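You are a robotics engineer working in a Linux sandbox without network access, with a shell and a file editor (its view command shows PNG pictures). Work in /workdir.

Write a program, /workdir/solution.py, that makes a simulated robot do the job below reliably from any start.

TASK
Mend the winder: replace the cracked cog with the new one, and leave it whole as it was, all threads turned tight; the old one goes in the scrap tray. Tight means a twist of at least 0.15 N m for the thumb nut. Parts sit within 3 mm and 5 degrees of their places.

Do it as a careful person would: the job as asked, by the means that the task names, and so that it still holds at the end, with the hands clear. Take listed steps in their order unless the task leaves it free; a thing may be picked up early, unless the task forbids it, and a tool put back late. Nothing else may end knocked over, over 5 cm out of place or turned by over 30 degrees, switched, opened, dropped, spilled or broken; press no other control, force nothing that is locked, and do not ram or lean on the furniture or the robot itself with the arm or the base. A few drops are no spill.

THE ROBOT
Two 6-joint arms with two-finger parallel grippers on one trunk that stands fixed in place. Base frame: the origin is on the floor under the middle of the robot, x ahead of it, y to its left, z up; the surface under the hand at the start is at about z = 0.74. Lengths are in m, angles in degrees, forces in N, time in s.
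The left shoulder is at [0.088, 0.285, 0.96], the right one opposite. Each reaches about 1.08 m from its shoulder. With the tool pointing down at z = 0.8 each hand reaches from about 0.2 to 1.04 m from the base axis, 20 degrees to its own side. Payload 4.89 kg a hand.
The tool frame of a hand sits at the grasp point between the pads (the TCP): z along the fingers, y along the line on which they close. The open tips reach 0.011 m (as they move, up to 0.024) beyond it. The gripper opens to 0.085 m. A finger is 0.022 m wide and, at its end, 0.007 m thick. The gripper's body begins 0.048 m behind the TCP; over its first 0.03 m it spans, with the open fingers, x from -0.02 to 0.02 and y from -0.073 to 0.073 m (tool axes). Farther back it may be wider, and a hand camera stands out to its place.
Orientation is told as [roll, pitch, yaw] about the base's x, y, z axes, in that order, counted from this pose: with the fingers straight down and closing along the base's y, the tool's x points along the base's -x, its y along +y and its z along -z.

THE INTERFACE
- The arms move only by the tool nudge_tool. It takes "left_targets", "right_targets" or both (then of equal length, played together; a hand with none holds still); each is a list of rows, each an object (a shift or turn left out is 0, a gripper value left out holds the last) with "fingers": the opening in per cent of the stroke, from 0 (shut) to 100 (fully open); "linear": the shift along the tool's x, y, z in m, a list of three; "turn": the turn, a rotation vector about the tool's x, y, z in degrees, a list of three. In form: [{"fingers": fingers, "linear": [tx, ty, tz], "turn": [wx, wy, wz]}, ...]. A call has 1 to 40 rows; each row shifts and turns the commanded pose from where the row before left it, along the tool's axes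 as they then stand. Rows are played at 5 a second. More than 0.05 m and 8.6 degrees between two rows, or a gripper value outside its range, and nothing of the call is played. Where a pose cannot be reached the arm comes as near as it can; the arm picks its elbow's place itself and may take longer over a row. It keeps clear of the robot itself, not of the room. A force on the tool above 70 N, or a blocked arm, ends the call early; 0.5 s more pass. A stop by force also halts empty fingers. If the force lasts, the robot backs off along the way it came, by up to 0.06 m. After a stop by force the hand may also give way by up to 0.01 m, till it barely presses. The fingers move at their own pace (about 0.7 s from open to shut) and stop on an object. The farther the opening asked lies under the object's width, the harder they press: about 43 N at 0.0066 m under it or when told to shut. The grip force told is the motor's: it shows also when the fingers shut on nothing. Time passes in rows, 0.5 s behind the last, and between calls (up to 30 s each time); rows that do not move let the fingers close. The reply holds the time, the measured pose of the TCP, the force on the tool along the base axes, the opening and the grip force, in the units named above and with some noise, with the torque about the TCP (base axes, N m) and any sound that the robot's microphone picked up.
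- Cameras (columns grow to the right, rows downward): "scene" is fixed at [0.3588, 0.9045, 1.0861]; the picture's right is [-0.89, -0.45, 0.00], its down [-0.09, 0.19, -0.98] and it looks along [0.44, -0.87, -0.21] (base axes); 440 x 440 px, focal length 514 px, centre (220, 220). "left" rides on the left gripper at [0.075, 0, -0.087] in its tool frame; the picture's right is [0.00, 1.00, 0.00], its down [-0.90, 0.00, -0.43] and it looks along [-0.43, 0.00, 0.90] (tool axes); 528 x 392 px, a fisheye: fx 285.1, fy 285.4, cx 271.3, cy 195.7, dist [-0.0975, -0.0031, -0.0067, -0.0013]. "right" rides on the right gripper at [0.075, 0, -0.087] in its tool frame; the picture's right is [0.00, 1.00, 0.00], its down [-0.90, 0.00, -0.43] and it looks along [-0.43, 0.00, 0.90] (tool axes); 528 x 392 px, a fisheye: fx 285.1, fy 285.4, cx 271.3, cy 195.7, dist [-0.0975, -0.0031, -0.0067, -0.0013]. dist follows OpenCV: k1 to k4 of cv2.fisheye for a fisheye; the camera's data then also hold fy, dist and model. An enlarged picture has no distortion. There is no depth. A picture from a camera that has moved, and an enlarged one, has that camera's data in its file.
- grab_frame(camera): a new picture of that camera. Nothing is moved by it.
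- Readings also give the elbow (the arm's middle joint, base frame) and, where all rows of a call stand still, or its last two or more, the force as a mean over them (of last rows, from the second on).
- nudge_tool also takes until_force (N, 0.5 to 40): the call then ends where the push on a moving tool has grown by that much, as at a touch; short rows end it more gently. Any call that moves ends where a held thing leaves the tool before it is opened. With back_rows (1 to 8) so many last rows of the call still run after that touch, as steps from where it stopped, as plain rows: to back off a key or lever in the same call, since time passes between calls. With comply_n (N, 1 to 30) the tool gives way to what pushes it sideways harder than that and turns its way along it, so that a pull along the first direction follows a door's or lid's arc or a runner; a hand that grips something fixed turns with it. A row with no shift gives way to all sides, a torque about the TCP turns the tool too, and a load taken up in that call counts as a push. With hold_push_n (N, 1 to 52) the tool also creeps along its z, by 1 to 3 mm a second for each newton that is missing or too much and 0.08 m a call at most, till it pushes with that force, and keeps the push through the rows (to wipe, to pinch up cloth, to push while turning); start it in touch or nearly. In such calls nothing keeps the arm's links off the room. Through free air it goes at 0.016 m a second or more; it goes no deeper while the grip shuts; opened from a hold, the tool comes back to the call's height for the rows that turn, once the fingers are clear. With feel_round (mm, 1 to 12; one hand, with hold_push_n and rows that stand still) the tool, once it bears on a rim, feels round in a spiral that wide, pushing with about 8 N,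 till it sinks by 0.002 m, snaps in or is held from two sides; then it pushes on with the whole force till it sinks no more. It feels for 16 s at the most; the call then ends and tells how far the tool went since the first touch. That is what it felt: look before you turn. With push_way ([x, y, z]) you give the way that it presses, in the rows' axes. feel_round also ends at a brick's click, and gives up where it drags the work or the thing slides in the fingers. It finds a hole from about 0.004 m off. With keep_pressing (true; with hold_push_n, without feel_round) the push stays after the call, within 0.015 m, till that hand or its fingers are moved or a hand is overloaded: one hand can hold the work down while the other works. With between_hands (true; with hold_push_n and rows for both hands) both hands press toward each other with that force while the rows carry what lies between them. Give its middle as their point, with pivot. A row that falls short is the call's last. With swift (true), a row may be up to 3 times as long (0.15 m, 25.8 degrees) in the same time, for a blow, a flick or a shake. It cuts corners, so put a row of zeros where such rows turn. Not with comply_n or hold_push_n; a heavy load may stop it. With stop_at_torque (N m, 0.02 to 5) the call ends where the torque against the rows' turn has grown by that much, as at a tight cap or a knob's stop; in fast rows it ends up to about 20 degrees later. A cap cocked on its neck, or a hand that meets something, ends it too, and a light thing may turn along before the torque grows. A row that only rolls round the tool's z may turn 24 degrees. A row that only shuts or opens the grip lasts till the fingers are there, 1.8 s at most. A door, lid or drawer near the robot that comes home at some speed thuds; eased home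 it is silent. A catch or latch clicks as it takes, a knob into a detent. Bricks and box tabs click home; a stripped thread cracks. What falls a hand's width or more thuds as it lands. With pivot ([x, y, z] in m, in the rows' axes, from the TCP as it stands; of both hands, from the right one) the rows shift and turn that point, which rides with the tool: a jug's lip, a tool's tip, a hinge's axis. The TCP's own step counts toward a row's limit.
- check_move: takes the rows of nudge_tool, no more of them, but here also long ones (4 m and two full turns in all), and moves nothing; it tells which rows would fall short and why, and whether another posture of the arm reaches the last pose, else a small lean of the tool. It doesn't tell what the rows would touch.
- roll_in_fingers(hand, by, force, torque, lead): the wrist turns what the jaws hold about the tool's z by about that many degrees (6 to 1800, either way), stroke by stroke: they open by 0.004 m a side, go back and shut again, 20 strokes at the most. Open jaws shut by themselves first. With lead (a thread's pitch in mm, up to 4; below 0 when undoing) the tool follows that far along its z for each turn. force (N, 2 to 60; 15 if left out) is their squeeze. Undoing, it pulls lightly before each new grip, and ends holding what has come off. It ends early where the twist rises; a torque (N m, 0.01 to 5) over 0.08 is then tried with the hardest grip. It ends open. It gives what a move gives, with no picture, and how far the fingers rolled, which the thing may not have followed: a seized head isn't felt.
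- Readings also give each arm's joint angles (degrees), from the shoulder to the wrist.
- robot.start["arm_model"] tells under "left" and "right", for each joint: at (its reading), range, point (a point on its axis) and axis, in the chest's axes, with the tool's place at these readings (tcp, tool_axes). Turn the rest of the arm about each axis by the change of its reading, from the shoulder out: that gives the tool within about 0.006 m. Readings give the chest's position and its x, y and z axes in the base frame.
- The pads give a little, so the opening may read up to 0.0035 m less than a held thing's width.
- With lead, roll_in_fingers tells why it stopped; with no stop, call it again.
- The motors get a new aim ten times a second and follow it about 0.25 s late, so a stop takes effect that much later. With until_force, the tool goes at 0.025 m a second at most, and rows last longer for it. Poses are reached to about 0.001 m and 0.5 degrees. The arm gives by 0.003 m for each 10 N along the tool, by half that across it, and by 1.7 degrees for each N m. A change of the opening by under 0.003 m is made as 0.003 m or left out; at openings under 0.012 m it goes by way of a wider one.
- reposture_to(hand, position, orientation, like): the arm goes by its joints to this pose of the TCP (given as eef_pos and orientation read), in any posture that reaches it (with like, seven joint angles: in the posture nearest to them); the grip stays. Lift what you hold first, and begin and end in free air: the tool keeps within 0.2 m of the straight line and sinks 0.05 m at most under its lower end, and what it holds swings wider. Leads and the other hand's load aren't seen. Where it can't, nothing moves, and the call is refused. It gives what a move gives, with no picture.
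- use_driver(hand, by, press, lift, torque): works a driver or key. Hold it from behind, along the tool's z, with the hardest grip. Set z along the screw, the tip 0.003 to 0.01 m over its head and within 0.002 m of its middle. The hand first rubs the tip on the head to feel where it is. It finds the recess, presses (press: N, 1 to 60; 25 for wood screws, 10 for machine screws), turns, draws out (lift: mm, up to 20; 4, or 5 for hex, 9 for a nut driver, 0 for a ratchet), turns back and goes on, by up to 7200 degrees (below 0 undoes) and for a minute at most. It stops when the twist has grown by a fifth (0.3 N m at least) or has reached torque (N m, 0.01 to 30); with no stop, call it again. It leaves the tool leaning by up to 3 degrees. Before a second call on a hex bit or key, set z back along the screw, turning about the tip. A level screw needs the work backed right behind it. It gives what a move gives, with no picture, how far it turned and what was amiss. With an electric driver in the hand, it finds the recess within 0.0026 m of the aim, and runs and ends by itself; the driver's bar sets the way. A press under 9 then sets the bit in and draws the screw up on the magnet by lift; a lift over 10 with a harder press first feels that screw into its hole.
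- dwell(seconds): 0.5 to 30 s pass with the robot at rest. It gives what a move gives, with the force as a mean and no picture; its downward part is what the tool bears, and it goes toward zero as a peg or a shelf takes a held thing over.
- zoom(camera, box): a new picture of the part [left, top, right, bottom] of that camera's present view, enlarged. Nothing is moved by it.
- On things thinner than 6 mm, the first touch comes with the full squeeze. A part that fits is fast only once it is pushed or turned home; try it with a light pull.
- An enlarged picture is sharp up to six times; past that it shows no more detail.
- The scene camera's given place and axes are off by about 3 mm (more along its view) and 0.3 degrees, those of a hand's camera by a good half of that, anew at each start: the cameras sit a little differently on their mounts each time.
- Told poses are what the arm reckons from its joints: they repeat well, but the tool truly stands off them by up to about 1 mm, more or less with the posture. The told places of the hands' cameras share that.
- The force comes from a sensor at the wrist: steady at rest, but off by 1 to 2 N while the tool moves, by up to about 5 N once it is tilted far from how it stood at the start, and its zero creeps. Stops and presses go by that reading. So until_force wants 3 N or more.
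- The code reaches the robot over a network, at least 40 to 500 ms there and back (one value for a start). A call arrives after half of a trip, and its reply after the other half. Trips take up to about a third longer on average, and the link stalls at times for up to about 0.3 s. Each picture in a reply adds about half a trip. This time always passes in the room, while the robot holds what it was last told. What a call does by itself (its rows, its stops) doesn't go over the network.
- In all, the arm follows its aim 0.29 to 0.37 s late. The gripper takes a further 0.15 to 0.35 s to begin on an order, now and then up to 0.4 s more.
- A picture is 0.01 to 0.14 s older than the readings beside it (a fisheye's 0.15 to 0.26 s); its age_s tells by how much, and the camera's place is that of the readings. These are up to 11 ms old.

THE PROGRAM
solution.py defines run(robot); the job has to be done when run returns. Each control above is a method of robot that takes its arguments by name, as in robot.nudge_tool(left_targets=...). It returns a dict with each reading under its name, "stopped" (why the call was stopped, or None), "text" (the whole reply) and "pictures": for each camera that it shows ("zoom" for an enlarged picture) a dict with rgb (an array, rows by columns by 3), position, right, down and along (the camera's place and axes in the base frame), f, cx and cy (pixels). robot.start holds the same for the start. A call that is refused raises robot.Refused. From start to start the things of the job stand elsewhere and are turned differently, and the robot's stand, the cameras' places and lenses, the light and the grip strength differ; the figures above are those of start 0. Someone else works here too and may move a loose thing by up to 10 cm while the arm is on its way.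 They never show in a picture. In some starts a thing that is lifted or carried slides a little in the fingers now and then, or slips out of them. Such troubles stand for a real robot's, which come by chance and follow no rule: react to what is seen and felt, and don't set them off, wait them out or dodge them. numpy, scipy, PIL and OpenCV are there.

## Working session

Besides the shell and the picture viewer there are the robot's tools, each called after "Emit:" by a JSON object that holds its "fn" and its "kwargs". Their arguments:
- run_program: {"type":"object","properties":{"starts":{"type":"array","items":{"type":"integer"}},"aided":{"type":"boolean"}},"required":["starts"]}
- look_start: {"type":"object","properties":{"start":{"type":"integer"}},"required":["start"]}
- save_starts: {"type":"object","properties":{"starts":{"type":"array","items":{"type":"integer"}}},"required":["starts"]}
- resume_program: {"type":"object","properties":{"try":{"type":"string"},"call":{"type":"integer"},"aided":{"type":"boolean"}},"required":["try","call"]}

Start 0 reads:
t: 0.0
left_eef_pos: [0.4897, 0.3711, 0.9971]
left_orientation: [0.0, -0.1, 0.0]
left_force: [0.0, 0.0, 0.0]
left_moment: [0.0, 0.0, 0.0]
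left_grip_width: 0.0853
left_grip_force: 0.0
left_joint angles: [-11.6, -7.3, 0.0, 118.7, 111.4, 90.0, -11.6]
left_elbow: [0.008, 0.402, 1.382]
right_eef_pos: [0.5605, -0.0074, 1.0485]
right_orientation: [0.1, 0.0, -0.1]
right_force: [0.0, 0.0, 0.0]
right_moment: [0.0, 0.0, 0.0]
right_grip_width: 0.0853
right_grip_force: 0.0
right_joint angles: [27.6, 20.5, 0.0, 79.5, 100.0, 90.0, 27.7]
right_elbow: [0.188, -0.3452, 1.3579]
chest position: [-0.0, 0.0002, 0.96]
chest axes: [[1.0, -0.0004, 0.0], [0.0004, 1.0, 0.0], [0.0, 0.0, 1.0]]
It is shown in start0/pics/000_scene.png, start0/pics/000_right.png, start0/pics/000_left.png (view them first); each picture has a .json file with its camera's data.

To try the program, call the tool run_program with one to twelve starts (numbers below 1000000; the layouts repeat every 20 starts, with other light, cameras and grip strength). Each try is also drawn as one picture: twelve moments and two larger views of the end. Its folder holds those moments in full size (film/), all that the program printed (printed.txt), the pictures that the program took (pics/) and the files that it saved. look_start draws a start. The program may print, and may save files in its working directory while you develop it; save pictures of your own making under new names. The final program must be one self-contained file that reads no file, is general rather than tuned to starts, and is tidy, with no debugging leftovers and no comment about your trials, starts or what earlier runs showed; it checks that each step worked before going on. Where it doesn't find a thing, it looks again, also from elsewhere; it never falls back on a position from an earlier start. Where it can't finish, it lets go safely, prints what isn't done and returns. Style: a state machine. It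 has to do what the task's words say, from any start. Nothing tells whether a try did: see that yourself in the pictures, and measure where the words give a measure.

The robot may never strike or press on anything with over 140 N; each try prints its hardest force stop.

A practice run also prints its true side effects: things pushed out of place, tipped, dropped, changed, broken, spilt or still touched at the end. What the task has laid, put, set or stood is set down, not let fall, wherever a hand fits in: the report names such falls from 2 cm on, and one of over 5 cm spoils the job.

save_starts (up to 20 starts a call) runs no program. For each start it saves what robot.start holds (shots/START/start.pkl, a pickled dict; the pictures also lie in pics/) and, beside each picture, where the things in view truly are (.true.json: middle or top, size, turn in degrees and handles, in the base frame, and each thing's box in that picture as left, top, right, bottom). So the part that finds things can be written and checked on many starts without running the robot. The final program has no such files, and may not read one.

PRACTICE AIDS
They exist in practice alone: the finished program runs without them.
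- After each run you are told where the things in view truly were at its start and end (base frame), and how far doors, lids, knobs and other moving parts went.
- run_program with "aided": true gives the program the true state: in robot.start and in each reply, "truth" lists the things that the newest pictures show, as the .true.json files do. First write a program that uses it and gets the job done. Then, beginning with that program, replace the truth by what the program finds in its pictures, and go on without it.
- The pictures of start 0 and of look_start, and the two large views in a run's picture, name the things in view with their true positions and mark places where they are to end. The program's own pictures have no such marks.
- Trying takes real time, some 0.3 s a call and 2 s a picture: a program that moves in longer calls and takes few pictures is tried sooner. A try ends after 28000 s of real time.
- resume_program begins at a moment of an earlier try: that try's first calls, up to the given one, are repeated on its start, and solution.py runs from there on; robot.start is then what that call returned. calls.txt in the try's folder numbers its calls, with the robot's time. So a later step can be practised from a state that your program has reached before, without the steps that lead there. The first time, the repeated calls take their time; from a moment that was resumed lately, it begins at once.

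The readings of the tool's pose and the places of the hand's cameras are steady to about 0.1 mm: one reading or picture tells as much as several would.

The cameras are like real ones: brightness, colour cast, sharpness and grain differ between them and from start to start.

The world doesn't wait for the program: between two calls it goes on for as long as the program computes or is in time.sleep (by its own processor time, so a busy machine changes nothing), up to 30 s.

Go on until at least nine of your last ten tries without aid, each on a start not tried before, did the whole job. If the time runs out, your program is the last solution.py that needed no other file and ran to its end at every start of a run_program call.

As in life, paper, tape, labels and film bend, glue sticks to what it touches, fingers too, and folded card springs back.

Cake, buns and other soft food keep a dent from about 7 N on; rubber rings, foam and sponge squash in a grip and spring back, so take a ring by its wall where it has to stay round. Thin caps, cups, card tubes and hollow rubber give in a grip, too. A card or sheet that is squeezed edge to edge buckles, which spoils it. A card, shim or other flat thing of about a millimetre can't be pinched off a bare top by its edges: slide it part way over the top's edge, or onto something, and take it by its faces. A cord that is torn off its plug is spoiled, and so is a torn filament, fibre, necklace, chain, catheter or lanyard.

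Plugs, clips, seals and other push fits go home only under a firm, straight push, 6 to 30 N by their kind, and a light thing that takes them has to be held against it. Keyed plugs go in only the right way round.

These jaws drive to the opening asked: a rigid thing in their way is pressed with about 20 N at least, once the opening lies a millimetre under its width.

```bash
cd /workdir; ls -laR . | head -50; for f in start0/pics/*.json; do echo $f; cat $f; echo; done
```

```text
.:
total 16
drwxr-xr-x  4 agent agent 4096 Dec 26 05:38 .
drwxr-xr-x 22 root  root  4096 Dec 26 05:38 ..
drwxr-xr-x  2 agent agent 4096 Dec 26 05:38 pics
drwxr-xr-x  3 agent agent 4096 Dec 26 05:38 start0

./pics:
total 8
drwxr-xr-x 2 agent agent 4096 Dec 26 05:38 .
drwxr-xr-x 4 agent agent 4096 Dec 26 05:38 ..

./start0:
total 12
drwxr-xr-x 3 agent agent 4096 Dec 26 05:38 .
drwxr-xr-x 4 agent agent 4096 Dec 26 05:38 ..
drwxr-xr-x 2 agent agent 4096 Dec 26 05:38 pics

./start0/pics:
total 856
drwxr-xr-x 2 agent agent   4096 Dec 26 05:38 .
drwxr-xr-x 3 agent agent   4096 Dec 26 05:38 ..
-rw-r--r-- 1 agent agent    272 Jan  1  1970 000_left.json
-rw-r--r-- 1 agent agent 235568 Jan  1  1970 000_left.png
-rw-r--r-- 1 agent agent    275 Jan  1  1970 000_right.json
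-rw-r--r-- 1 agent agent 287146 Jan  1  1970 000_right.png
-rw-r--r-- 1 agent agent    198 Jan  1  1970 000_scene.json
-rw-r--r-- 1 agent agent 326495 Jan  1  1970 000_scene.png
start0/pics/000_left.json
{"position": [0.4146, 0.3717, 1.0841], "right": [0.0008, 1.0, 0.0019], "down": [0.9024, -0.0015, 0.431], "along": [0.431, 0.0014, -0.9024], "f": 285.1, "cx": 271.3, "cy": 195.7, "fy": 285.4, "dist": [-0.0975, -0.0031, -0.0067, -0.0013], "model": "fisheye", "age_s": 0.235}
start0/pics/000_right.json
{"position": [0.4852, -0.0067, 1.1362], "right": [0.0024, 1.0, 0.0032], "down": [0.9029, -0.0035, 0.4297], "along": [0.4297, 0.0018, -0.9029], "f": 285.1, "cx": 271.3, "cy": 195.7, "fy": 285.4, "dist": [-0.0975, -0.0031, -0.0067, -0.0013], "model": "fisheye", "age_s": 0.185}
start0/pics/000_scene.json
{"position": [0.3588, 0.9045, 1.0861], "right": [-0.8939, -0.4483, 0.0], "down": [-0.0943, 0.188, -0.9776], "along": [0.4382, -0.8739, -0.2103], "f": 513.5, "cx": 220.0, "cy": 220.0, "age_s": 0.113}
```

View /workdir/start0/pics/000_scene.png

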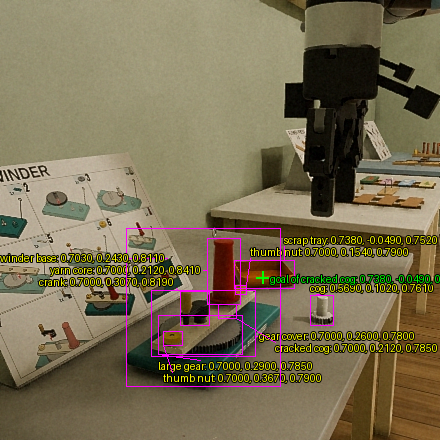

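View /workdir/start0/pics/000_right.png

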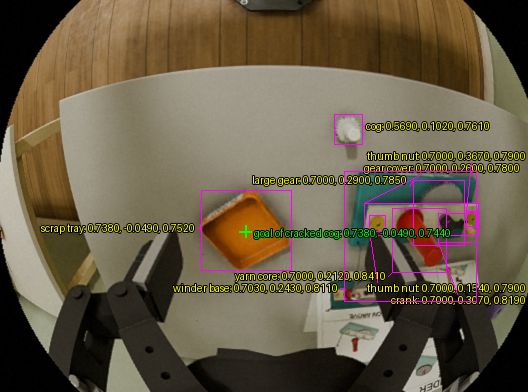

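View /workdir/start0/pics/000_left.png

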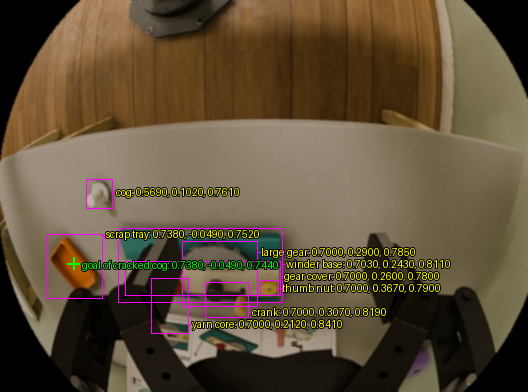

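Emit:
{"fn": "save_starts", "kwargs": {"starts": [0,1,2,3,4,5,6,7,8,9,10,11,12,13,14,15,16,17,18,19]}}

```text
shots/0: start.pkl, pics/000_scene.true.json, pics/000_right.true.json, pics/000_left.true.json
shots/1: start.pkl, pics/000_scene.true.json, pics/000_right.true.json, pics/000_left.true.json
shots/2: start.pkl, pics/000_scene.true.json, pics/000_right.true.json, pics/000_left.true.json
shots/3: start.pkl, pics/000_scene.true.json, pics/000_right.true.json, pics/000_left.true.json
shots/4: start.pkl, pics/000_scene.true.json, pics/000_right.true.json, pics/000_left.true.json
shots/5: start.pkl, pics/000_scene.true.json, pics/000_right.true.json, pics/000_left.true.json
shots/6: start.pkl, pics/000_scene.true.json, pics/000_right.true.json, pics/000_left.true.json
shots/7: start.pkl, pics/000_scene.true.json, pics/000_right.true.json, pics/000_left.true.json
shots/8: start.pkl, pics/000_scene.true.json, pics/000_right.true.json, pics/000_left.true.json
shots/9: start.pkl, pics/000_scene.true.json, pics/000_right.true.json, pics/000_left.true.json
shots/10: start.pkl, pics/000_scene.true.json, pics/000_right.true.json, pics/000_left.true.json
shots/11: start.pkl, pics/000_scene.true.json, pics/000_right.true.json, pics/000_left.true.json
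shots/12: start.pkl, pics/000_scene.true.json, pics/000_right.true.json, pics/000_left.true.json
shots/13: start.pkl, pics/000_scene.true.json, pics/000_right.true.json, pics/000_left.true.json
shots/14: start.pkl, pics/000_scene.true.json, pics/000_right.true.json, pics/000_left.true.json
shots/15: start.pkl, pics/000_scene.true.json, pics/000_right.true.json, pics/000_left.true.json
shots/16: start.pkl, pics/000_scene.true.json, pics/000_right.true.json, pics/000_left.true.json
shots/17: start.pkl, pics/000_scene.true.json, pics/000_right.true.json, pics/000_left.true.json
shots/18: start.pkl, pics/000_scene.true.json, pics/000_right.true.json, pics/000_left.true.json
shots/19: start.pkl, pics/000_scene.true.json, pics/000_right.true.json, pics/000_left.true.json
```

```bash
cd /workdir; nproc; free -g; python3 -c "import sys,numpy,scipy,cv2,PIL;print(sys.version,numpy.__version__,scipy.__version__,cv2.__version__,PIL.__version__)"; pip list 2>/dev/null
```

```text
2
               total        used        free      shared  buff/cache   available
Mem:               3           0           3           0           0           3
Swap:              0           0           0
3.13.15 (main, Aug  5 2026, 12:25:43) [GCC 15.3.0] 2.3.5 1.16.1 4.12.0 12.3.0
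```

```bash
cd /workdir; ls -R shots/0; for f in shots/0/pics/*.true.json; do echo $f; cat $f; echo; done; python3 -c "
import pickle
d=pickle.load(open('shots/0/start.pkl','rb'))
for k,v in d.items():
    if k=='pictures':
        for c,p in v.items():
            print(c,{a:(b if a!='rgb' else b.shape) for a,b in p.items()})
    else: print(k,':',v)
"
```

```text
shots/0:
pics
start.pkl

shots/0/pics:
000_left.json
000_left.png
000_left.true.json
000_right.json
000_right.png
000_right.true.json
000_scene.json
000_scene.png
000_scene.true.json
shots/0/pics/000_left.true.json
{"time_s": 0.0, "things": [{"name": "large gear", "centre": [0.7, 0.29, 0.785], "size": [0.119, 0.119, 0.042], "yaw": -90.0, "tilt": 0, "foot_top_z": [0.764, 0.806], "box": [182, 241, 257, 306]}, {"name": "cog", "centre": [0.569, 0.102, 0.761], "size": [0.035, 0.035, 0.042], "yaw": -102.0, "tilt": 0, "foot_top_z": [0.74, 0.782], "box": [86, 179, 112, 208]}, {"name": "gear cover", "centre": [0.7, 0.26, 0.78], "size": [0.243, 0.048, 0.009], "yaw": -90.0, "tilt": 0, "foot_top_z": [0.776, 0.785], "box": [125, 261, 280, 295]}, {"name": "yarn core", "centre": [0.7, 0.212, 0.841], "size": [0.052, 0.052, 0.095], "yaw": -90.0, "tilt": 0, "foot_top_z": [0.794, 0.889], "box": [151, 278, 188, 333]}, {"name": "thumb nut", "centre": [0.7, 0.367, 0.79], "size": [0.025, 0.025, 0.01], "yaw": -90.0, "tilt": 0, "foot_top_z": [0.785, 0.794], "box": [260, 280, 278, 295]}, {"name": "thumb nut", "centre": [0.7, 0.154, 0.79], "size": [0.025, 0.025, 0.01], "yaw": -90.0, "tilt": 0, "foot_top_z": [0.785, 0.794]}, {"name": "crank", "centre": [0.7, 0.307, 0.819], "size": [0.061, 0.026, 0.048], "yaw": -90.0, "tilt": 0, "foot_top_z": [0.795, 0.843], "box": [205, 282, 248, 317]}, {"name": "cracked cog", "centre": [0.7, 0.212, 0.785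], "size": [0.035, 0.035, 0.042], "yaw": -90.0, "tilt": 0, "foot_top_z": [0.764, 0.806]}, {"name": "scrap", "top": [0.738, -0.049, 0.744], "size": [0.104, 0.104], "yaw": -56.0}, {"name": "winder base", "centre": [0.703, 0.243, 0.811], "size": [0.284, 0.138, 0.142], "yaw": -90.0, "tilt": 0, "foot_top_z": [0.74, 0.882], "box": [118, 228, 282, 302]}, {"name": "scrap tray", "centre": [0.738, -0.049, 0.752], "size": [0.11, 0.11, 0.025], "yaw": -56.0, "tilt": 0, "foot_top_z": [0.74, 0.765], "box": [47, 234, 102, 298]}]}
shots/0/pics/000_right.true.json
{"time_s": 0.0, "things": [{"name": "large gear", "centre": [0.7, 0.29, 0.785], "size": [0.119, 0.119, 0.042], "yaw": -90.0, "tilt": 0, "foot_top_z": [0.764, 0.806], "box": [413, 180, 464, 245]}, {"name": "cog", "centre": [0.569, 0.102, 0.761], "size": [0.035, 0.035, 0.042], "yaw": -102.0, "tilt": 0, "foot_top_z": [0.74, 0.782], "box": [334, 114, 362, 144]}, {"name": "gear cover", "centre": [0.7, 0.26, 0.78], "size": [0.243, 0.048, 0.009], "yaw": -90.0, "tilt": 0, "foot_top_z": [0.776, 0.785], "box": [364, 203, 478, 235]}, {"name": "yarn core", "centre": [0.7, 0.212, 0.841], "size": [0.052, 0.052, 0.095], "yaw": -90.0, "tilt": 0, "foot_top_z": [0.794, 0.889], "box": [392, 208, 446, 272]}, {"name": "thumb nut", "centre": [0.7, 0.367, 0.79], "size": [0.025, 0.025, 0.01], "yaw": -90.0, "tilt": 0, "foot_top_z": [0.785, 0.794], "box": [466, 211, 477, 226]}, {"name": "thumb nut", "centre": [0.7, 0.154, 0.79], "size": [0.025, 0.025, 0.01], "yaw": -90.0, "tilt": 0, "foot_top_z": [0.785, 0.794], "box": [369, 215, 385, 231]}, {"name": "crank", "centre": [0.7, 0.307, 0.819], "size": [0.061, 0.026, 0.048], "yaw": -90.0, "tilt": 0, "foot_top_z": [0.795, 0.843], "box": [438, 213, 476, 242]}, {"name": "cracked cog", "centre": [0.7, 0.212, 0.785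], "size": [0.035, 0.035, 0.042], "yaw": -90.0, "tilt": 0, "foot_top_z": [0.764, 0.806]}, {"name": "scrap", "top": [0.738, -0.049, 0.744], "size": [0.104, 0.104], "yaw": -56.0}, {"name": "winder base", "centre": [0.703, 0.243, 0.811], "size": [0.284, 0.138, 0.142], "yaw": -90.0, "tilt": 0, "foot_top_z": [0.74, 0.882], "box": [344, 171, 476, 301]}, {"name": "scrap tray", "centre": [0.738, -0.049, 0.752], "size": [0.11, 0.11, 0.025], "yaw": -56.0, "tilt": 0, "foot_top_z": [0.74, 0.765], "box": [201, 190, 291, 270]}]}
shots/0/pics/000_scene.true.json
{"time_s": 0.0, "things": [{"name": "large gear", "centre": [0.7, 0.29, 0.785], "size": [0.119, 0.119, 0.042], "yaw": -90.0, "tilt": 0, "foot_top_z": [0.764, 0.806], "box": [158, 315, 242, 354]}, {"name": "cog", "centre": [0.569, 0.102, 0.761], "size": [0.035, 0.035, 0.042], "yaw": -102.0, "tilt": 0, "foot_top_z": [0.74, 0.782], "box": [310, 295, 333, 325]}, {"name": "gear cover", "centre": [0.7, 0.26, 0.78], "size": [0.243, 0.048, 0.009], "yaw": -90.0, "tilt": 0, "foot_top_z": [0.776, 0.785], "box": [151, 290, 255, 356]}, {"name": "yarn core", "centre": [0.7, 0.212, 0.841], "size": [0.052, 0.052, 0.095], "yaw": -90.0, "tilt": 0, "foot_top_z": [0.794, 0.889], "box": [207, 238, 240, 304]}, {"name": "thumb nut", "centre": [0.7, 0.367, 0.79], "size": [0.025, 0.025, 0.01], "yaw": -90.0, "tilt": 0, "foot_top_z": [0.785, 0.794], "box": [163, 331, 182, 345]}, {"name": "thumb nut", "centre": [0.7, 0.154, 0.79], "size": [0.025, 0.025, 0.01], "yaw": -90.0, "tilt": 0, "foot_top_z": [0.785, 0.794], "box": [235, 285, 246, 294]}, {"name": "crank", "centre": [0.7, 0.307, 0.819], "size": [0.061, 0.026, 0.048], "yaw": -90.0, "tilt": 0, "foot_top_z": [0.795, 0.843], "box": [180, 291, 209, 325]}, {"name": "cracked cog", "centre": [0.7, 0.212, 0.785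], "size": [0.035, 0.035, 0.042], "yaw": -90.0, "tilt": 0, "foot_top_z": [0.764, 0.806], "box": [218, 304, 236, 318]}, {"name": "scrap", "top": [0.738, -0.049, 0.744], "size": [0.104, 0.104], "yaw": -56.0}, {"name": "winder base", "centre": [0.703, 0.243, 0.811], "size": [0.284, 0.138, 0.142], "yaw": -90.0, "tilt": 0, "foot_top_z": [0.74, 0.882], "box": [126, 228, 280, 386]}, {"name": "scrap tray", "centre": [0.738, -0.049, 0.752], "size": [0.11, 0.11, 0.025], "yaw": -56.0, "tilt": 0, "foot_top_z": [0.74, 0.765], "box": [234, 260, 294, 288]}]}
stopped : None
text : t: 0.0
left_eef_pos: [0.4897, 0.3711, 0.9971]
left_orientation: [0.0, -0.1, 0.0]
left_force: [0.0, 0.0, 0.0]
left_moment: [0.0, 0.0, 0.0]
left_grip_width: 0.0853
left_grip_force: 0.0
left_joint angles: [-11.6, -7.3, 0.0, 118.7, 111.4, 90.0, -11.6]
left_elbow: [0.008, 0.402, 1.382]
right_eef_pos: [0.5605, -0.0074, 1.0485]
right_orientation: [0.1, 0.0, -0.1]
right_force: [0.0, 0.0, 0.0]
right_moment: [0.0, 0.0, 0.0]
right_grip_width: 0.0853
right_grip_force: 0.0
right_joint angles: [27.6, 20.5, 0.0, 79.5, 100.0, 90.0, 27.7]
right_elbow: [0.188, -0.3452, 1.3579]
chest position: [-0.0, 0.0002, 0.96]
chest axes: [[1.0, -0.0004, 0.0], [0.0004, 1.0, 0.0], [0.0, 0.0, 1.0]]
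t : 0.0
left_eef_pos : [0.4897, 0.3711, 0.9971]
left_orientation : [0.0, -0.1, 0.0]
left_force : [0.0, 0.0, 0.0]
left_moment : [0.0, 0.0, 0.0]
left_grip_width : 0.0853
left_grip_force : 0.0
left_joint angles : [-11.6, -7.3, 0.0, 118.7, 111.4, 90.0, -11.6]
left_elbow : [0.008, 0.402, 1.382]
right_eef_pos : [0.5605, -0.0074, 1.0485]
right_orientation : [0.1, 0.0, -0.1]
right_force : [0.0, 0.0, 0.0]
right_moment : [0.0, 0.0, 0.0]
right_grip_width : 0.0853
right_grip_force : 0.0
right_joint angles : [27.6, 20.5, 0.0, 79.5, 100.0, 90.0, 27.7]
right_elbow : [0.188, -0.3452, 1.3579]
chest position : [-0.0, 0.0002, 0.96]
chest axes : [[1.0, -0.0004, 0.0], [0.0004, 1.0, 0.0], [0.0, 0.0, 1.0]]
scene {'position': array([0.3588, 0.9045, 1.0861]), 'right': array([-0.8939, -0.4483,  0.    ]), 'down': array([-0.0943,  0.188 , -0.9776]), 'along': array([ 0.4382, -0.8739, -0.2103]), 'f': 513.5, 'cx': 220.0, 'cy': 220.0, 'age_s': 0.113, 'rgb': (440, 440, 3)}
right {'position': array([ 0.4852, -0.0067,  1.1362]), 'right': array([0.0024, 1.    , 0.0032]), 'down': array([ 0.9029, -0.0035,  0.4297]), 'along': array([ 0.4297,  0.0018, -0.9029]), 'f': 285.1, 'cx': 271.3, 'cy': 195.7, 'fy': 285.4, 'dist': array([-0.0975, -0.0031, -0.0067, -0.0013]), 'model': 'fisheye', 'age_s': 0.185, 'rgb': (392, 528, 3)}
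left {'position': array([0.4146, 0.3717, 1.0841]), 'right': array([8.0e-04, 1.0e+00, 1.9e-03]), 'down': array([ 0.9024, -0.0015,  0.431 ]), 'along': array([ 0.431 ,  0.0014, -0.9024]), 'f': 285.1, 'cx': 271.3, 'cy': 195.7, 'fy': 285.4, 'dist': array([-0.0975, -0.0031, -0.0067, -0.0013]), 'model': 'fisheye', 'age_s': 0.235, 'rgb': (392, 528, 3)}
arm_model : {'left': {'at': [-11.62, -7.33, 0.0, 118.65, 111.4, 89.97, -11.63], 'range': [[-170.0, 170.0], [-95.0, 112.0], [0.0, 0.0], [2.0, 164.0], [-66.0, 273.0], [-170.0, 170.0], [-175.0, 175.0]], 'point': [[0.06, 0.42, 0.0], [0.0878, 0.2848, 0.0], [0.0878, 0.2848, 0.0], [0.0083, 0.4022, 0.4215], [0.366, 0.4758, 0.279], [0.3916, 0.3514, 0.279], [0.4897, 0.3715, 0.1791]], 'axis': [[0.0, 0.0, -1.0], [-0.2014, 0.9795, 0.0], [0.0, 0.0, 0.0], [-0.2014, 0.9795, 0.0], [0.2014, -0.9795, 0.0], [0.9795, 0.2014, 0.0014], [-0.0014, 0.0002, 1.0]], 'slides': [False, False, False, False, False, False, False], 'tcp': [0.4899, 0.3715, 0.0371], 'tool_axes': [[-1.0, 0.0002, -0.0014], [0.0002, 1.0, -0.0002], [0.0014, -0.0002, -1.0]]}, 'right': {'at': [27.59, 20.47, 0.0, 79.46, 99.96, 89.96, 27.68], 'range': [[-170.0, 170.0], [-95.0, 112.0], [0.0, 0.0], [2.0, 164.0], [-66.0, 273.0], [-170.0, 170.0], [-175.0, 175.0]], 'point': [[0.06, -0.42, 0.0], [-0.0039, -0.2977, 0.0], [-0.0039, -0.2977, 0.0], [0.1885, -0.345, 0.3982], [0.5307, -0.1662, 0.3306], [0.4719, -0.0536, 0.3306], [0.5605, -0.0072, 0.2306]], 'axis': [[0.0, 0.0, 1.0], [-0.4631, 0.8863, 0.0], [0.0, 0.0, 0.0], [-0.4631, 0.8863, 0.0], [0.4631, -0.8863, 0.0], [-0.8863, -0.4631, -0.0006], [0.0002, 0.001, -1.0]], 'slides': [False, False, False, False, False, False, False], 'tcp': [0.5605, -0.0071, 0.0886], 'tool_axes': [[-1.0, 0.0016, -0.0002], [0.0016, 1.0, 0.001], [0.0002, 0.001, -1.0]]}}
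```

```bash
cd /workdir; mkdir -p dev out; cat > dev/summ.py <<'E'
import pickle,json,numpy as np,cv2
ims={'scene':[], 'left':[], 'right':[]}
for s in range(20):
    d=pickle.load(open(f'shots/{s}/start.pkl','rb'))
    th={}
    allth=[]
    for c in ['scene','left','right']:
        for t in json.load(open(f'shots/{s}/pics/000_{c}.true.json'))['things']:
            key=(t['name'],tuple(t.get('centre',t.get('top'))))
            if key not in th: th[key]=t
        ims[c].append(d['pictures'][c]['rgb'])
    print('--',s,d['left_eef_pos'],d['right_eef_pos'],d['left_orientation'],d['right_orientation'],d['chest position'],d['pictures']['scene']['position'])
    for k in sorted(th):
        t=th[k]
        if k[0]=='scrap': continue
        print('   ',k[0],k[1],t['size'],t['yaw'],t.get('foot_top_z'))
for c in ims:
    a=ims[c]
    for h in range(2):
        b=a[h*10:h*10+10]+[np.zeros_like(a[0])]*2
        m=np.vstack([np.hstack(b[i*4:i*4+4]) for i in range(3)])
        cv2.imwrite(f'out/all_{c}{h}.png',m[:,:,::-1])
E
python3 dev/summ.py | head -150
```

```text
-- 0 [0.4897, 0.3711, 0.9971] [0.5605, -0.0074, 1.0485] [0.0, -0.1, 0.0] [0.1, 0.0, -0.1] [-0.0, 0.0002, 0.96] [0.3588 0.9045 1.0861]
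    cog (0.569, 0.102, 0.761) [0.035, 0.035, 0.042] -102.0 [0.74, 0.782]
    cracked cog (0.7, 0.212, 0.785) [0.035, 0.035, 0.042] -90.0 [0.764, 0.806]
    crank (0.7, 0.307, 0.819) [0.061, 0.026, 0.048] -90.0 [0.795, 0.843]
    gear cover (0.7, 0.26, 0.78) [0.243, 0.048, 0.009] -90.0 [0.776, 0.785]
    large gear (0.7, 0.29, 0.785) [0.119, 0.119, 0.042] -90.0 [0.764, 0.806]
    scrap tray (0.738, -0.049, 0.752) [0.11, 0.11, 0.025] -56.0 [0.74, 0.765]
    thumb nut (0.7, 0.154, 0.79) [0.025, 0.025, 0.01] -90.0 [0.785, 0.794]
    thumb nut (0.7, 0.367, 0.79) [0.025, 0.025, 0.01] -90.0 [0.785, 0.794]
    winder base (0.703, 0.243, 0.811) [0.284, 0.138, 0.142] -90.0 [0.74, 0.882]
    yarn core (0.7, 0.212, 0.841) [0.052, 0.052, 0.095] -90.0 [0.794, 0.889]
-- 1 [0.5737, 0.489, 1.0535] [0.6061, -0.1497, 1.0906] [-0.1, 0.1, 0.1] [0.1, 0.0, 0.1] [-0.0001, -0.0001, 0.9602] [0.2443 0.856  1.2306]
    cog (0.541, -0.012, 0.761) [0.035, 0.035, 0.042] -110.0 [0.74, 0.782]
    crank (0.65, 0.207, 0.819) [0.061, 0.026, 0.048] -90.0 [0.795, 0.843]
    gear cover (0.65, 0.16, 0.78) [0.243, 0.048, 0.009] -90.0 [0.776, 0.785]
    large gear (0.65, 0.19, 0.785) [0.119, 0.119, 0.042] -90.0 [0.764, 0.806]
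    leaflet (0.864, 0.023, 0.873) [0.42, 0.193, 0.265] -90.0 [0.74, 1.005]
    scrap tray (0.675, -0.082, 0.752) [0.11, 0.11, 0.025] 101.0 [0.74, 0.765]
    thumb nut (0.65, 0.054, 0.79) [0.025, 0.025, 0.01] -90.0 [0.785, 0.794]
    thumb nut (0.65, 0.267, 0.79) [0.025, 0.025, 0.01] -90.0 [0.785, 0.794]
    yarn core (0.65, 0.112, 0.841) [0.052, 0.052, 0.095] -90.0 [0.794, 0.889]
-- 2 [0.4809, 0.2877, 1.0799] [0.6349, -0.2082, 0.9896] [0.0, 0.0, -0.1] [0.0, 0.0, 0.0] [-0.0001, -0.0001, 0.9599] [0.4152 0.7931 1.2585]
    cog (0.482, 0.136, 0.761) [0.035, 0.035, 0.042] -85.0 [0.74, 0.782]
    crank (0.65, 0.157, 0.819) [0.061, 0.026, 0.048] -90.0 [0.795, 0.843]
    gear cover (0.65, 0.11, 0.78) [0.243, 0.048, 0.009] -90.0 [0.776, 0.785]
    large gear (0.65, 0.14, 0.785) [0.119, 0.119, 0.042] -90.0 [0.764, 0.806]
    scrap tray (0.674, -0.224, 0.752) [0.11, 0.11, 0.025] -120.0 [0.74, 0.765]
    thumb nut (0.65, 0.004, 0.79) [0.025, 0.025, 0.01] -90.0 [0.785, 0.794]
    thumb nut (0.65, 0.217, 0.79) [0.025, 0.025, 0.01] -90.0 [0.785, 0.794]
    winder base (0.653, 0.093, 0.811) [0.284, 0.138, 0.142] -90.0 [0.74, 0.882]
    yarn core (0.65, 0.062, 0.841) [0.052, 0.052, 0.095] -90.0 [0.794, 0.889]
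-- 3 [0.439, 0.4139, 1.0567] [0.6391, -0.1307, 1.0248] [0.1, 0.0, 0.0] [0.0, 0.1, 0.0] [0.0001, -0.0001, 0.9599] [0.5038 1.0069 1.1939]
    cog (0.751, 0.011, 0.761) [0.035, 0.035, 0.042] 106.0 [0.74, 0.782]
    crank (0.75, 0.307, 0.819) [0.061, 0.026, 0.048] -90.0 [0.795, 0.843]
    gear cover (0.75, 0.26, 0.78) [0.243, 0.048, 0.009] -90.0 [0.776, 0.785]
    large gear (0.75, 0.29, 0.785) [0.119, 0.119, 0.042] -90.0 [0.764, 0.806]
    scrap tray (0.86, -0.079, 0.752) [0.11, 0.11, 0.025] -73.0 [0.74, 0.765]
    thumb nut (0.75, 0.154, 0.79) [0.025, 0.025, 0.01] -90.0 [0.785, 0.794]
    thumb nut (0.75, 0.367, 0.79) [0.025, 0.025, 0.01] -90.0 [0.785, 0.794]
    yarn core (0.75, 0.212, 0.841) [0.052, 0.052, 0.095] -90.0 [0.794, 0.889]
-- 4 [0.5055, 0.2419, 1.0175] [0.6247, -0.1575, 1.0429] [0.0, 0.0, -0.1] [0.0, 0.0, -0.1] [-0.0001, -0.0001, 0.9601] [ 0.2408 -0.7137  1.0852]
    cog (0.681, -0.099, 0.761) [0.035, 0.035, 0.042] -5.0 [0.74, 0.782]
    cracked cog (0.75, 0.062, 0.785) [0.035, 0.035, 0.042] -90.0 [0.764, 0.806]
    crank (0.75, 0.157, 0.819) [0.061, 0.026, 0.048] -90.0 [0.795, 0.843]
    gear cover (0.75, 0.11, 0.78) [0.243, 0.048, 0.009] -90.0 [0.776, 0.785]
    large gear (0.75, 0.14, 0.785) [0.119, 0.119, 0.042] -90.0 [0.764, 0.806]
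    scrap tray (0.652, -0.225, 0.752) [0.11, 0.11, 0.025] -109.0 [0.74, 0.765]
    thumb nut (0.75, 0.004, 0.79) [0.025, 0.025, 0.01] -90.0 [0.785, 0.794]
    thumb nut (0.75, 0.217, 0.79) [0.025, 0.025, 0.01] -90.0 [0.785, 0.794]
    winder base (0.753, 0.093, 0.811) [0.284, 0.138, 0.142] -90.0 [0.74, 0.882]
    yarn core (0.75, 0.062, 0.841) [0.052, 0.052, 0.095] -90.0 [0.794, 0.889]
-- 5 [0.5063, 0.3827, 1.0004] [0.5545, -0.0798, 1.0852] [0.0, 0.0, -0.1] [0.1, 0.0, -0.1] [0.0, 0.0002, 0.9599] [0.0753 0.734  1.0425]
    cog (0.729, -0.019, 0.761) [0.035, 0.035, 0.042] -164.0 [0.74, 0.782]
    cracked cog (0.7, 0.212, 0.785) [0.035, 0.035, 0.042] -90.0 [0.764, 0.806]
    crank (0.7, 0.307, 0.819) [0.061, 0.026, 0.048] -90.0 [0.795, 0.843]
    gear cover (0.7, 0.26, 0.78) [0.243, 0.048, 0.009] -90.0 [0.776, 0.785]
    large gear (0.7, 0.29, 0.785) [0.119, 0.119, 0.042] -90.0 [0.764, 0.806]
    scrap tray (0.598, 0.014, 0.752) [0.11, 0.11, 0.025] -165.0 [0.74, 0.765]
    thumb nut (0.7, 0.154, 0.79) [0.025, 0.025, 0.01] -90.0 [0.785, 0.794]
    thumb nut (0.7, 0.367, 0.79) [0.025, 0.025, 0.01] -90.0 [0.785, 0.794]
    winder base (0.703, 0.243, 0.811) [0.284, 0.138, 0.142] -90.0 [0.74, 0.882]
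    yarn core (0.7, 0.212, 0.841) [0.052, 0.052, 0.095] -90.0 [0.794, 0.889]
-- 6 [0.6925, 0.3467, 1.0603] [0.5349, -0.167, 1.0471] [0.0, 0.0, -0.1] [0.0, 0.0, 0.0] [-0.0, 0.0, 0.9601] [ 0.1459 -0.5777  1.184 ]
    cog (0.496, 0.054, 0.761) [0.035, 0.035, 0.042] -61.0 [0.74, 0.782]
    cracked cog (0.65, 0.062, 0.785) [0.035, 0.035, 0.042] -90.0 [0.764, 0.806]
    crank (0.65, 0.157, 0.819) [0.061, 0.026, 0.048] -90.0 [0.795, 0.843]
    gear cover (0.65, 0.11, 0.78) [0.243, 0.048, 0.009] -90.0 [0.776, 0.785]
    large gear (0.65, 0.14, 0.785) [0.119, 0.119, 0.042] -90.0 [0.764, 0.806]
    leaflet (0.928, 0.113, 0.873) [0.42, 0.193, 0.265] -89.0 [0.74, 1.005]
    scrap tray (0.626, -0.198, 0.752) [0.11, 0.11, 0.025] 147.0 [0.74, 0.765]
    thumb nut (0.65, 0.004, 0.79) [0.025, 0.025, 0.01] -90.0 [0.785, 0.794]
    thumb nut (0.65, 0.217, 0.79) [0.025, 0.025, 0.01] -90.0 [0.785, 0.794]
    winder base (0.653, 0.093, 0.811) [0.284, 0.138, 0.142] -90.0 [0.74, 0.882]
    yarn core (0.65, 0.062, 0.841) [0.052, 0.052, 0.095] -90.0 [0.794, 0.889]
-- 7 [0.6184, 0.238, 1.015] [0.5896, -0.1717, 1.0514] [0.0, 0.0, 0.1] [0.0, 0.0, 0.0] [-0.0, -0.0, 0.9599] [ 0.2755 -0.7119  1.2472]
    cog (0.6, -0.173, 0.761) [0.035, 0.035, 0.042] -151.0 [0.74, 0.782]
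    crank (0.7, 0.107, 0.819) [0.061, 0.026, 0.048] -90.0 [0.795, 0.843]
    gear cover (0.7, 0.06, 0.78) [0.243, 0.048, 0.009] -90.0 [0.776, 0.785]
    large gear (0.7, 0.09, 0.785) [0.119, 0.119, 0.042] -90.0 [0.764, 0.806]
    leaflet (0.973, 0.061, 0.873) [0.42, 0.193, 0.265] -100.0 [0.74, 1.005]
    scrap tray (0.769, -0.297, 0.752) [0.11, 0.11, 0.025] -90.0 [0.74, 0.765]
    thumb nut (0.7, -0.046, 0.79) [0.025, 0.025, 0.01] -90.0 [0.785, 0.794]
    thumb nut (0.7, 0.167, 0.79) [0.025, 0.025, 0.01] -90.0 [0.785, 0.794]
    winder base (0.703, 0.043, 0.811) [0.284, 0.138, 0.142] -90.0 [0.74, 0.882]
    yarn core (0.7, 0.012, 0.841) [0.052, 0.052, 0.095] -90.0 [0.794, 0.889]
-- 8 [0.5397, 0.3297, 1.0177] [0.5484, -0.1142, 1.089] [0.0, 0.0, 0.0] [0.1, 0.0, -0.1] [-0.0, -0.0001, 0.9603] [0.3085 0.8308 1.0424]
    cog (0.584, 0.103, 0.761) [0.035, 0.035, 0.042] 145.0 [0.74, 0.782]
    cracked cog (0.7, 0.112, 0.785) [0.035, 0.035, 0.042] -90.0 [0.764, 0.806]
    crank (0.7, 0.207, 0.819) [0.061, 0.026, 0.048] -90.0 [0.795, 0.843]
    gear cover (0.7, 0.16, 0.78) [0.243, 0.048, 0.009] -90.0 [0.776, 0.785]
    large gear (0.7, 0.19, 0.785) [0.119, 0.119, 0.042] -90.0 [0.764, 0.806]
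    scrap tray (0.61, -0.097, 0.752) [0.11, 0.11, 0.025] -64.0 [0.74, 0.765]
    thumb nut (0.7, 0.054, 0.79) [0.025, 0.025, 0.01] -90.0 [0.785, 0.794]
    thumb nut (0.7, 0.267, 0.79) [0.025, 0.025, 0.01] -90.0 [0.785, 0.794]
    winder base (0.703, 0.143, 0.811) [0.284, 0.138, 0.142] -90.0 [0.74, 0.882]
    yarn core (0.7, 0.112, 0.841) [0.052, 0.052, 0.095] -90.0 [0.794, 0.889]
-- 9 [0.5636, 0.2579, 1.0183] [0.6192, -0.1427, 1.0102] [0.0, 0.0, 0.0] [0.0, -0.1, -0.1] [-0.0002, 0.0001, 0.96] [0.3174 0.6461 1.1923]
    cog (0.813, -0.104, 0.761) [0.035, 0.035, 0.042] 122.0 [0.74, 0.782]
    crank (0.8, 0.157, 0.819) [0.061, 0.026, 0.048] -90.0 [0.795, 0.843]
    gear cover (0.8, 0.11, 0.78) [0.243, 0.048, 0.009] -90.0 [0.776, 0.785]
    large gear (0.8, 0.14, 0.785) [0.119, 0.119, 0.042] -90.0 [0.764, 0.806]
    scrap tray (0.752, -0.245, 0.752) [0.11, 0.11, 0.025] -92.0 [0.74, 0.765]
    thumb nut (0.8, 0.004, 0.79) [0.025, 0.025, 0.01] -90.0 [0.785, 0.794]
    thumb nut (0.8, 0.217, 0.79) [0.025, 0.025, 0.01] -90.0 [0.785, 0.794]
    winder base (0.803, 0.093, 0.811) [0.284, 0.138, 0.142] -90.0 [0.74, 0.882]
    yarn core (0.8, 0.062, 0.841) [0.052, 0.052, 0.095] -90.0 [0.794, 0.889]
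-- 10 [0.4978, 0.3433, 1.05] [0.5515, -0.1009, 1.056] [0.0, 0.0, -0.1] [0.0, -0.1, -0.1] [-0.0002, -0.0, 0.96] [ 0.1561 -0.8469  1.2957]
    cog (0.561, -0.034, 0.761) [0.035, 0.035, 0.042] -178.0 [0.74, 0.782]
    crank (0.65, 0.257, 0.819) [0.061, 0.026, 0.048] -90.0 [0.795, 0.843]
    gear cover (0.65, 0.21, 0.78) [0.243, 0.048, 0.009] -90.0 [0.776, 0.785]
    large gear (0.65, 0.24, 0.785) [0.119, 0.119, 0.042] -90.0 [0.764, 0.806]
    scrap tray (0.731, -0.074, 0.752) [0.11, 0.11, 0.025] 122.0 [0.74, 0.765]
    thumb nut (0.65, 0.104, 0.79) [0.025, 0.025, 0.01] -90.0 [0.785, 0.794]
    thumb nut (0.65, 0.317, 0.79) [0.025, 0.025, 0.01] -90.0 [0.785, 0.794]
    winder base (0.653, 0.193, 0.811) [0.284, 0.138, 0.142] -90.0 [0.74, 0.882]
    yarn core (0.65, 0.162, 0.841) [0.052, 0.052, 0.095] -90.0 [0.794, 0.889]
-- 11 [0.6603, 0.3914, 1.0154] [0.5509, -0.1018, 1.0434] [0.0, -0.1, 0.0] [0.0, 0.0, 0.1] [-0.0, 0.0, 0.9601] [0.1957 0.642  1.0951]
    cog (0.63, -0.111, 0.761) [0.035, 0.035, 0.042] 146.0 [0.74, 0.782]
    cracked cog (0.75, 0.062, 0.785) [0.035, 0.035, 0.042] -90.0 [0.764, 0.806]
    crank (0.75, 0.157, 0.819) [0.061, 0.026, 0.048] -90.0 [0.795, 0.843]
    gear cover (0.75, 0.11, 0.78) [0.243, 0.048, 0.009] -90.0 [0.776, 0.785]
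    large gear (0.75, 0.14, 0.785) [0.119, 0.119, 0.042] -90.0 [0.764, 0.806]
    scrap tray (0.8, -0.163, 0.752) [0.11, 0.11, 0.025] 179.0 [0.74, 0.765]
    thumb nut (0.75, 0.004, 0.79) [0.025, 0.025, 0.01] -90.0 [0.785, 0.794]
    thumb nut (0.75, 0.217, 0.79) [0.025, 0.025, 0.01] -90.0 [0.785, 0.794]
    winder base (0.753, 0.093, 0.811) [0.284, 0.138, 0.142] -90.0 [0.74, 0.882]
    yarn core (0.75, 0.062, 0.841) [0.052, 0.052, 0.095] -90.0 [0.794, 0.889]
-- 12 [0.6261, 0.4088, 1.0151] [0.5503, -0.1062, 1.0551] [-0.1, -0.1, 0.0] [0.1, 0.0, -0.1] [0.0001, -0.0001, 0.9598] [0.1184 0.6464 1.0926]
    cog (0.641, -0.177, 0.761) [0.035, 0.035, 0.042] -18.0 [0.74, 0.782]
    cracked cog (0.75, 0.062, 0.785) [0.035, 0.035, 0.042] -90.0 [0.764, 0.806]
    crank (0.75, 0.157, 0.819) [0.061, 0.026, 0.048] -90.0 [0.795, 0.843]
    gear cover (0.75, 0.11, 0.78) [0.243, 0.048, 0.009] -90.0 [0.776, 0.785]
    large gear (0.75, 0.14, 0.785) [0.119, 0.119, 0.042] -90.0 [0.764, 0.806]
    scrap tray (0.747, -0.18, 0.752) [0.11, 0.11, 0.025] 1.0 [0.74, 0.765]
    thumb nut (0.75, 0.004, 0.79) [0.025, 0.025, 0.01] -90.0 [0.785, 0.794]
    thumb nut (0.75, 0.217, 0.79) [0.025, 0.025, 0.01] -90.0 [0.785, 0.794]
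    winder base (0.753, 0.093, 0.811) [0.284, 0.138, 0.142] -90.0 [0.74, 0.882]
    yarn core (0.75, 0.062, 0.841) [0.052, 0.052, 0.095] -90.0 [0.794, 0.889]
-- 13 [0.5032, 0.3274, 1.0477] [0.6273, -0.1786, 0.9942] [0.0, 0.0, -0.1] [0.1, 0.0, 0.0] [-0.0001, -0.0, 0.9599] [0.163  0.7586 1.0438]
    cog (0.678, -0.156, 0.761) [0.035, 0.035, 0.042] 171.0 [0.74, 0.782]
    cracked cog (0.65, 0.062, 0.785) [0.035, 0.035, 0.042] -90.0 [0.764, 0.806]
    crank (0.65, 0.157, 0.819) [0.061, 0.026, 0.048] -90.0 [0.795, 0.843]
    gear cover (0.65, 0.11, 0.78) [0.243, 0.048, 0.009] -90.0 [0.776, 0.785]
    large gear (0.65, 0.14, 0.785) [0.119, 0.119, 0.042] -90.0 [0.764, 0.806]
    leaflet (0.89, 0.109, 0.873) [0.42, 0.193, 0.265] -76.0 [0.74, 1.005]
    scrap tray (0.554, -0.209, 0.752) [0.11, 0.11, 0.025] -41.0 [0.74, 0.765]
    thumb nut (0.65, 0.004, 0.79) [0.025, 0.025, 0.01] -90.0 [0.785, 0.794]
    thumb nut (0.65, 0.217, 0.79) [0.025, 0.025, 0.01] -90.0 [0.785, 0.794]
    winder base (0.653, 0.093, 0.811) [0.284, 0.138, 0.142] -90.0 [0.74, 0.882]
    yarn core (0.65, 0.062, 0.841) [0.052, 0.052, 0.095] -90.0 [0.794, 0.889]Exception ignored on flushing sys.stdout:
BrokenPipeError: [Errno 32] Broken pipe
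```

```bash
cd /workdir; python3 dev/summ.py > out/summ.txt; grep -E "^--|cog |cover|tray|leaflet" out/summ.txt | grep -v cracked | tail -30; grep -oE "^    [a-z ]+\(" out/summ.txt | sort | uniq -c
```

```text
    scrap tray (0.747, -0.18, 0.752) [0.11, 0.11, 0.025] 1.0 [0.74, 0.765]
-- 13 [0.5032, 0.3274, 1.0477] [0.6273, -0.1786, 0.9942] [0.0, 0.0, -0.1] [0.1, 0.0, 0.0] [-0.0001, -0.0, 0.9599] [0.163  0.7586 1.0438]
    cog (0.678, -0.156, 0.761) [0.035, 0.035, 0.042] 171.0 [0.74, 0.782]
    gear cover (0.65, 0.11, 0.78) [0.243, 0.048, 0.009] -90.0 [0.776, 0.785]
    leaflet (0.89, 0.109, 0.873) [0.42, 0.193, 0.265] -76.0 [0.74, 1.005]
    scrap tray (0.554, -0.209, 0.752) [0.11, 0.11, 0.025] -41.0 [0.74, 0.765]
-- 14 [0.5609, 0.4357, 1.0634] [0.5603, -0.0218, 0.9988] [0.1, 0.0, -0.1] [-0.1, 0.0, 0.0] [-0.0, 0.0004, 0.96] [0.2761 0.7967 1.101 ]
    cog (0.689, -0.097, 0.761) [0.035, 0.035, 0.042] 41.0 [0.74, 0.782]
    gear cover (0.75, 0.261, 0.78) [0.243, 0.048, 0.009] -90.0 [0.776, 0.785]
    scrap tray (0.91, -0.113, 0.752) [0.11, 0.11, 0.025] -78.0 [0.74, 0.765]
-- 15 [0.5821, 0.2497, 1.008] [0.5079, -0.2372, 1.0914] [0.0, 0.0, 0.0] [0.1, 0.0, 0.0] [0.0002, -0.0001, 0.9601] [ 0.068  -1.0528  1.2209]
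    cog (0.628, -0.148, 0.761) [0.035, 0.035, 0.042] -66.0 [0.74, 0.782]
    gear cover (0.65, 0.06, 0.78) [0.243, 0.048, 0.009] -90.0 [0.776, 0.785]
    scrap tray (0.739, -0.323, 0.752) [0.11, 0.11, 0.025] -96.0 [0.74, 0.765]
-- 16 [0.5951, 0.3385, 1.0211] [0.62, -0.2075, 1.0557] [0.0, -0.1, 0.1] [-0.1, 0.0, -0.1] [-0.0001, 0.0001, 0.9599] [0.1434 0.694  1.1851]
    cog (0.497, -0.062, 0.761) [0.035, 0.035, 0.042] -28.0 [0.74, 0.782]
    gear cover (0.65, 0.11, 0.78) [0.243, 0.048, 0.009] -90.0 [0.776, 0.785]
    scrap tray (0.614, -0.145, 0.752) [0.11, 0.11, 0.025] -15.0 [0.74, 0.765]
-- 17 [0.6053, 0.4771, 1.0122] [0.5605, -0.0115, 1.02] [0.0, 0.0, 0.0] [0.0, 0.0, 0.0] [-0.0001, -0.0002, 0.96] [ 0.0888 -0.7325  1.2064]
    cog (0.759, -0.008, 0.761) [0.035, 0.035, 0.042] 104.0 [0.74, 0.782]
    gear cover (0.7, 0.261, 0.78) [0.243, 0.048, 0.009] -90.0 [0.776, 0.785]
    scrap tray (0.648, 0.009, 0.752) [0.11, 0.11, 0.025] 77.0 [0.74, 0.765]
-- 18 [0.5091, 0.2357, 1.0689] [0.5427, -0.1399, 1.0859] [-0.1, -0.1, 0.1] [0.1, 0.0, -0.1] [-0.0001, 0.0001, 0.9601] [0.268  0.6907 1.0868]
    cog (0.72, -0.113, 0.761) [0.035, 0.035, 0.042] -129.0 [0.74, 0.782]
    gear cover (0.7, 0.11, 0.78) [0.243, 0.048, 0.009] -90.0 [0.776, 0.785]
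    scrap tray (0.641, -0.23, 0.752) [0.11, 0.11, 0.025] -78.0 [0.74, 0.765]
-- 19 [0.4902, 0.4177, 1.0855] [0.558, -0.0604, 1.0588] [0.0, 0.0, -0.1] [0.1, -0.1, -0.1] [-0.0001, -0.0001, 0.96] [0.0881 0.7946 1.0853]
    cog (0.527, 0.119, 0.761) [0.035, 0.035, 0.042] -41.0 [0.74, 0.782]
    gear cover (0.65, 0.26, 0.78) [0.243, 0.048, 0.009] -90.0 [0.776, 0.785]
    scrap tray (0.639, -0.103, 0.752) [0.11, 0.11, 0.025] 164.0 [0.74, 0.765]
     20     cog (
     13     cracked cog (
     20     crank (
     20     gear cover (
     20     large gear (
      4     leaflet (
     20     scrap tray (
     40     thumb nut (
     18     winder base (
     20     yarn core (
```

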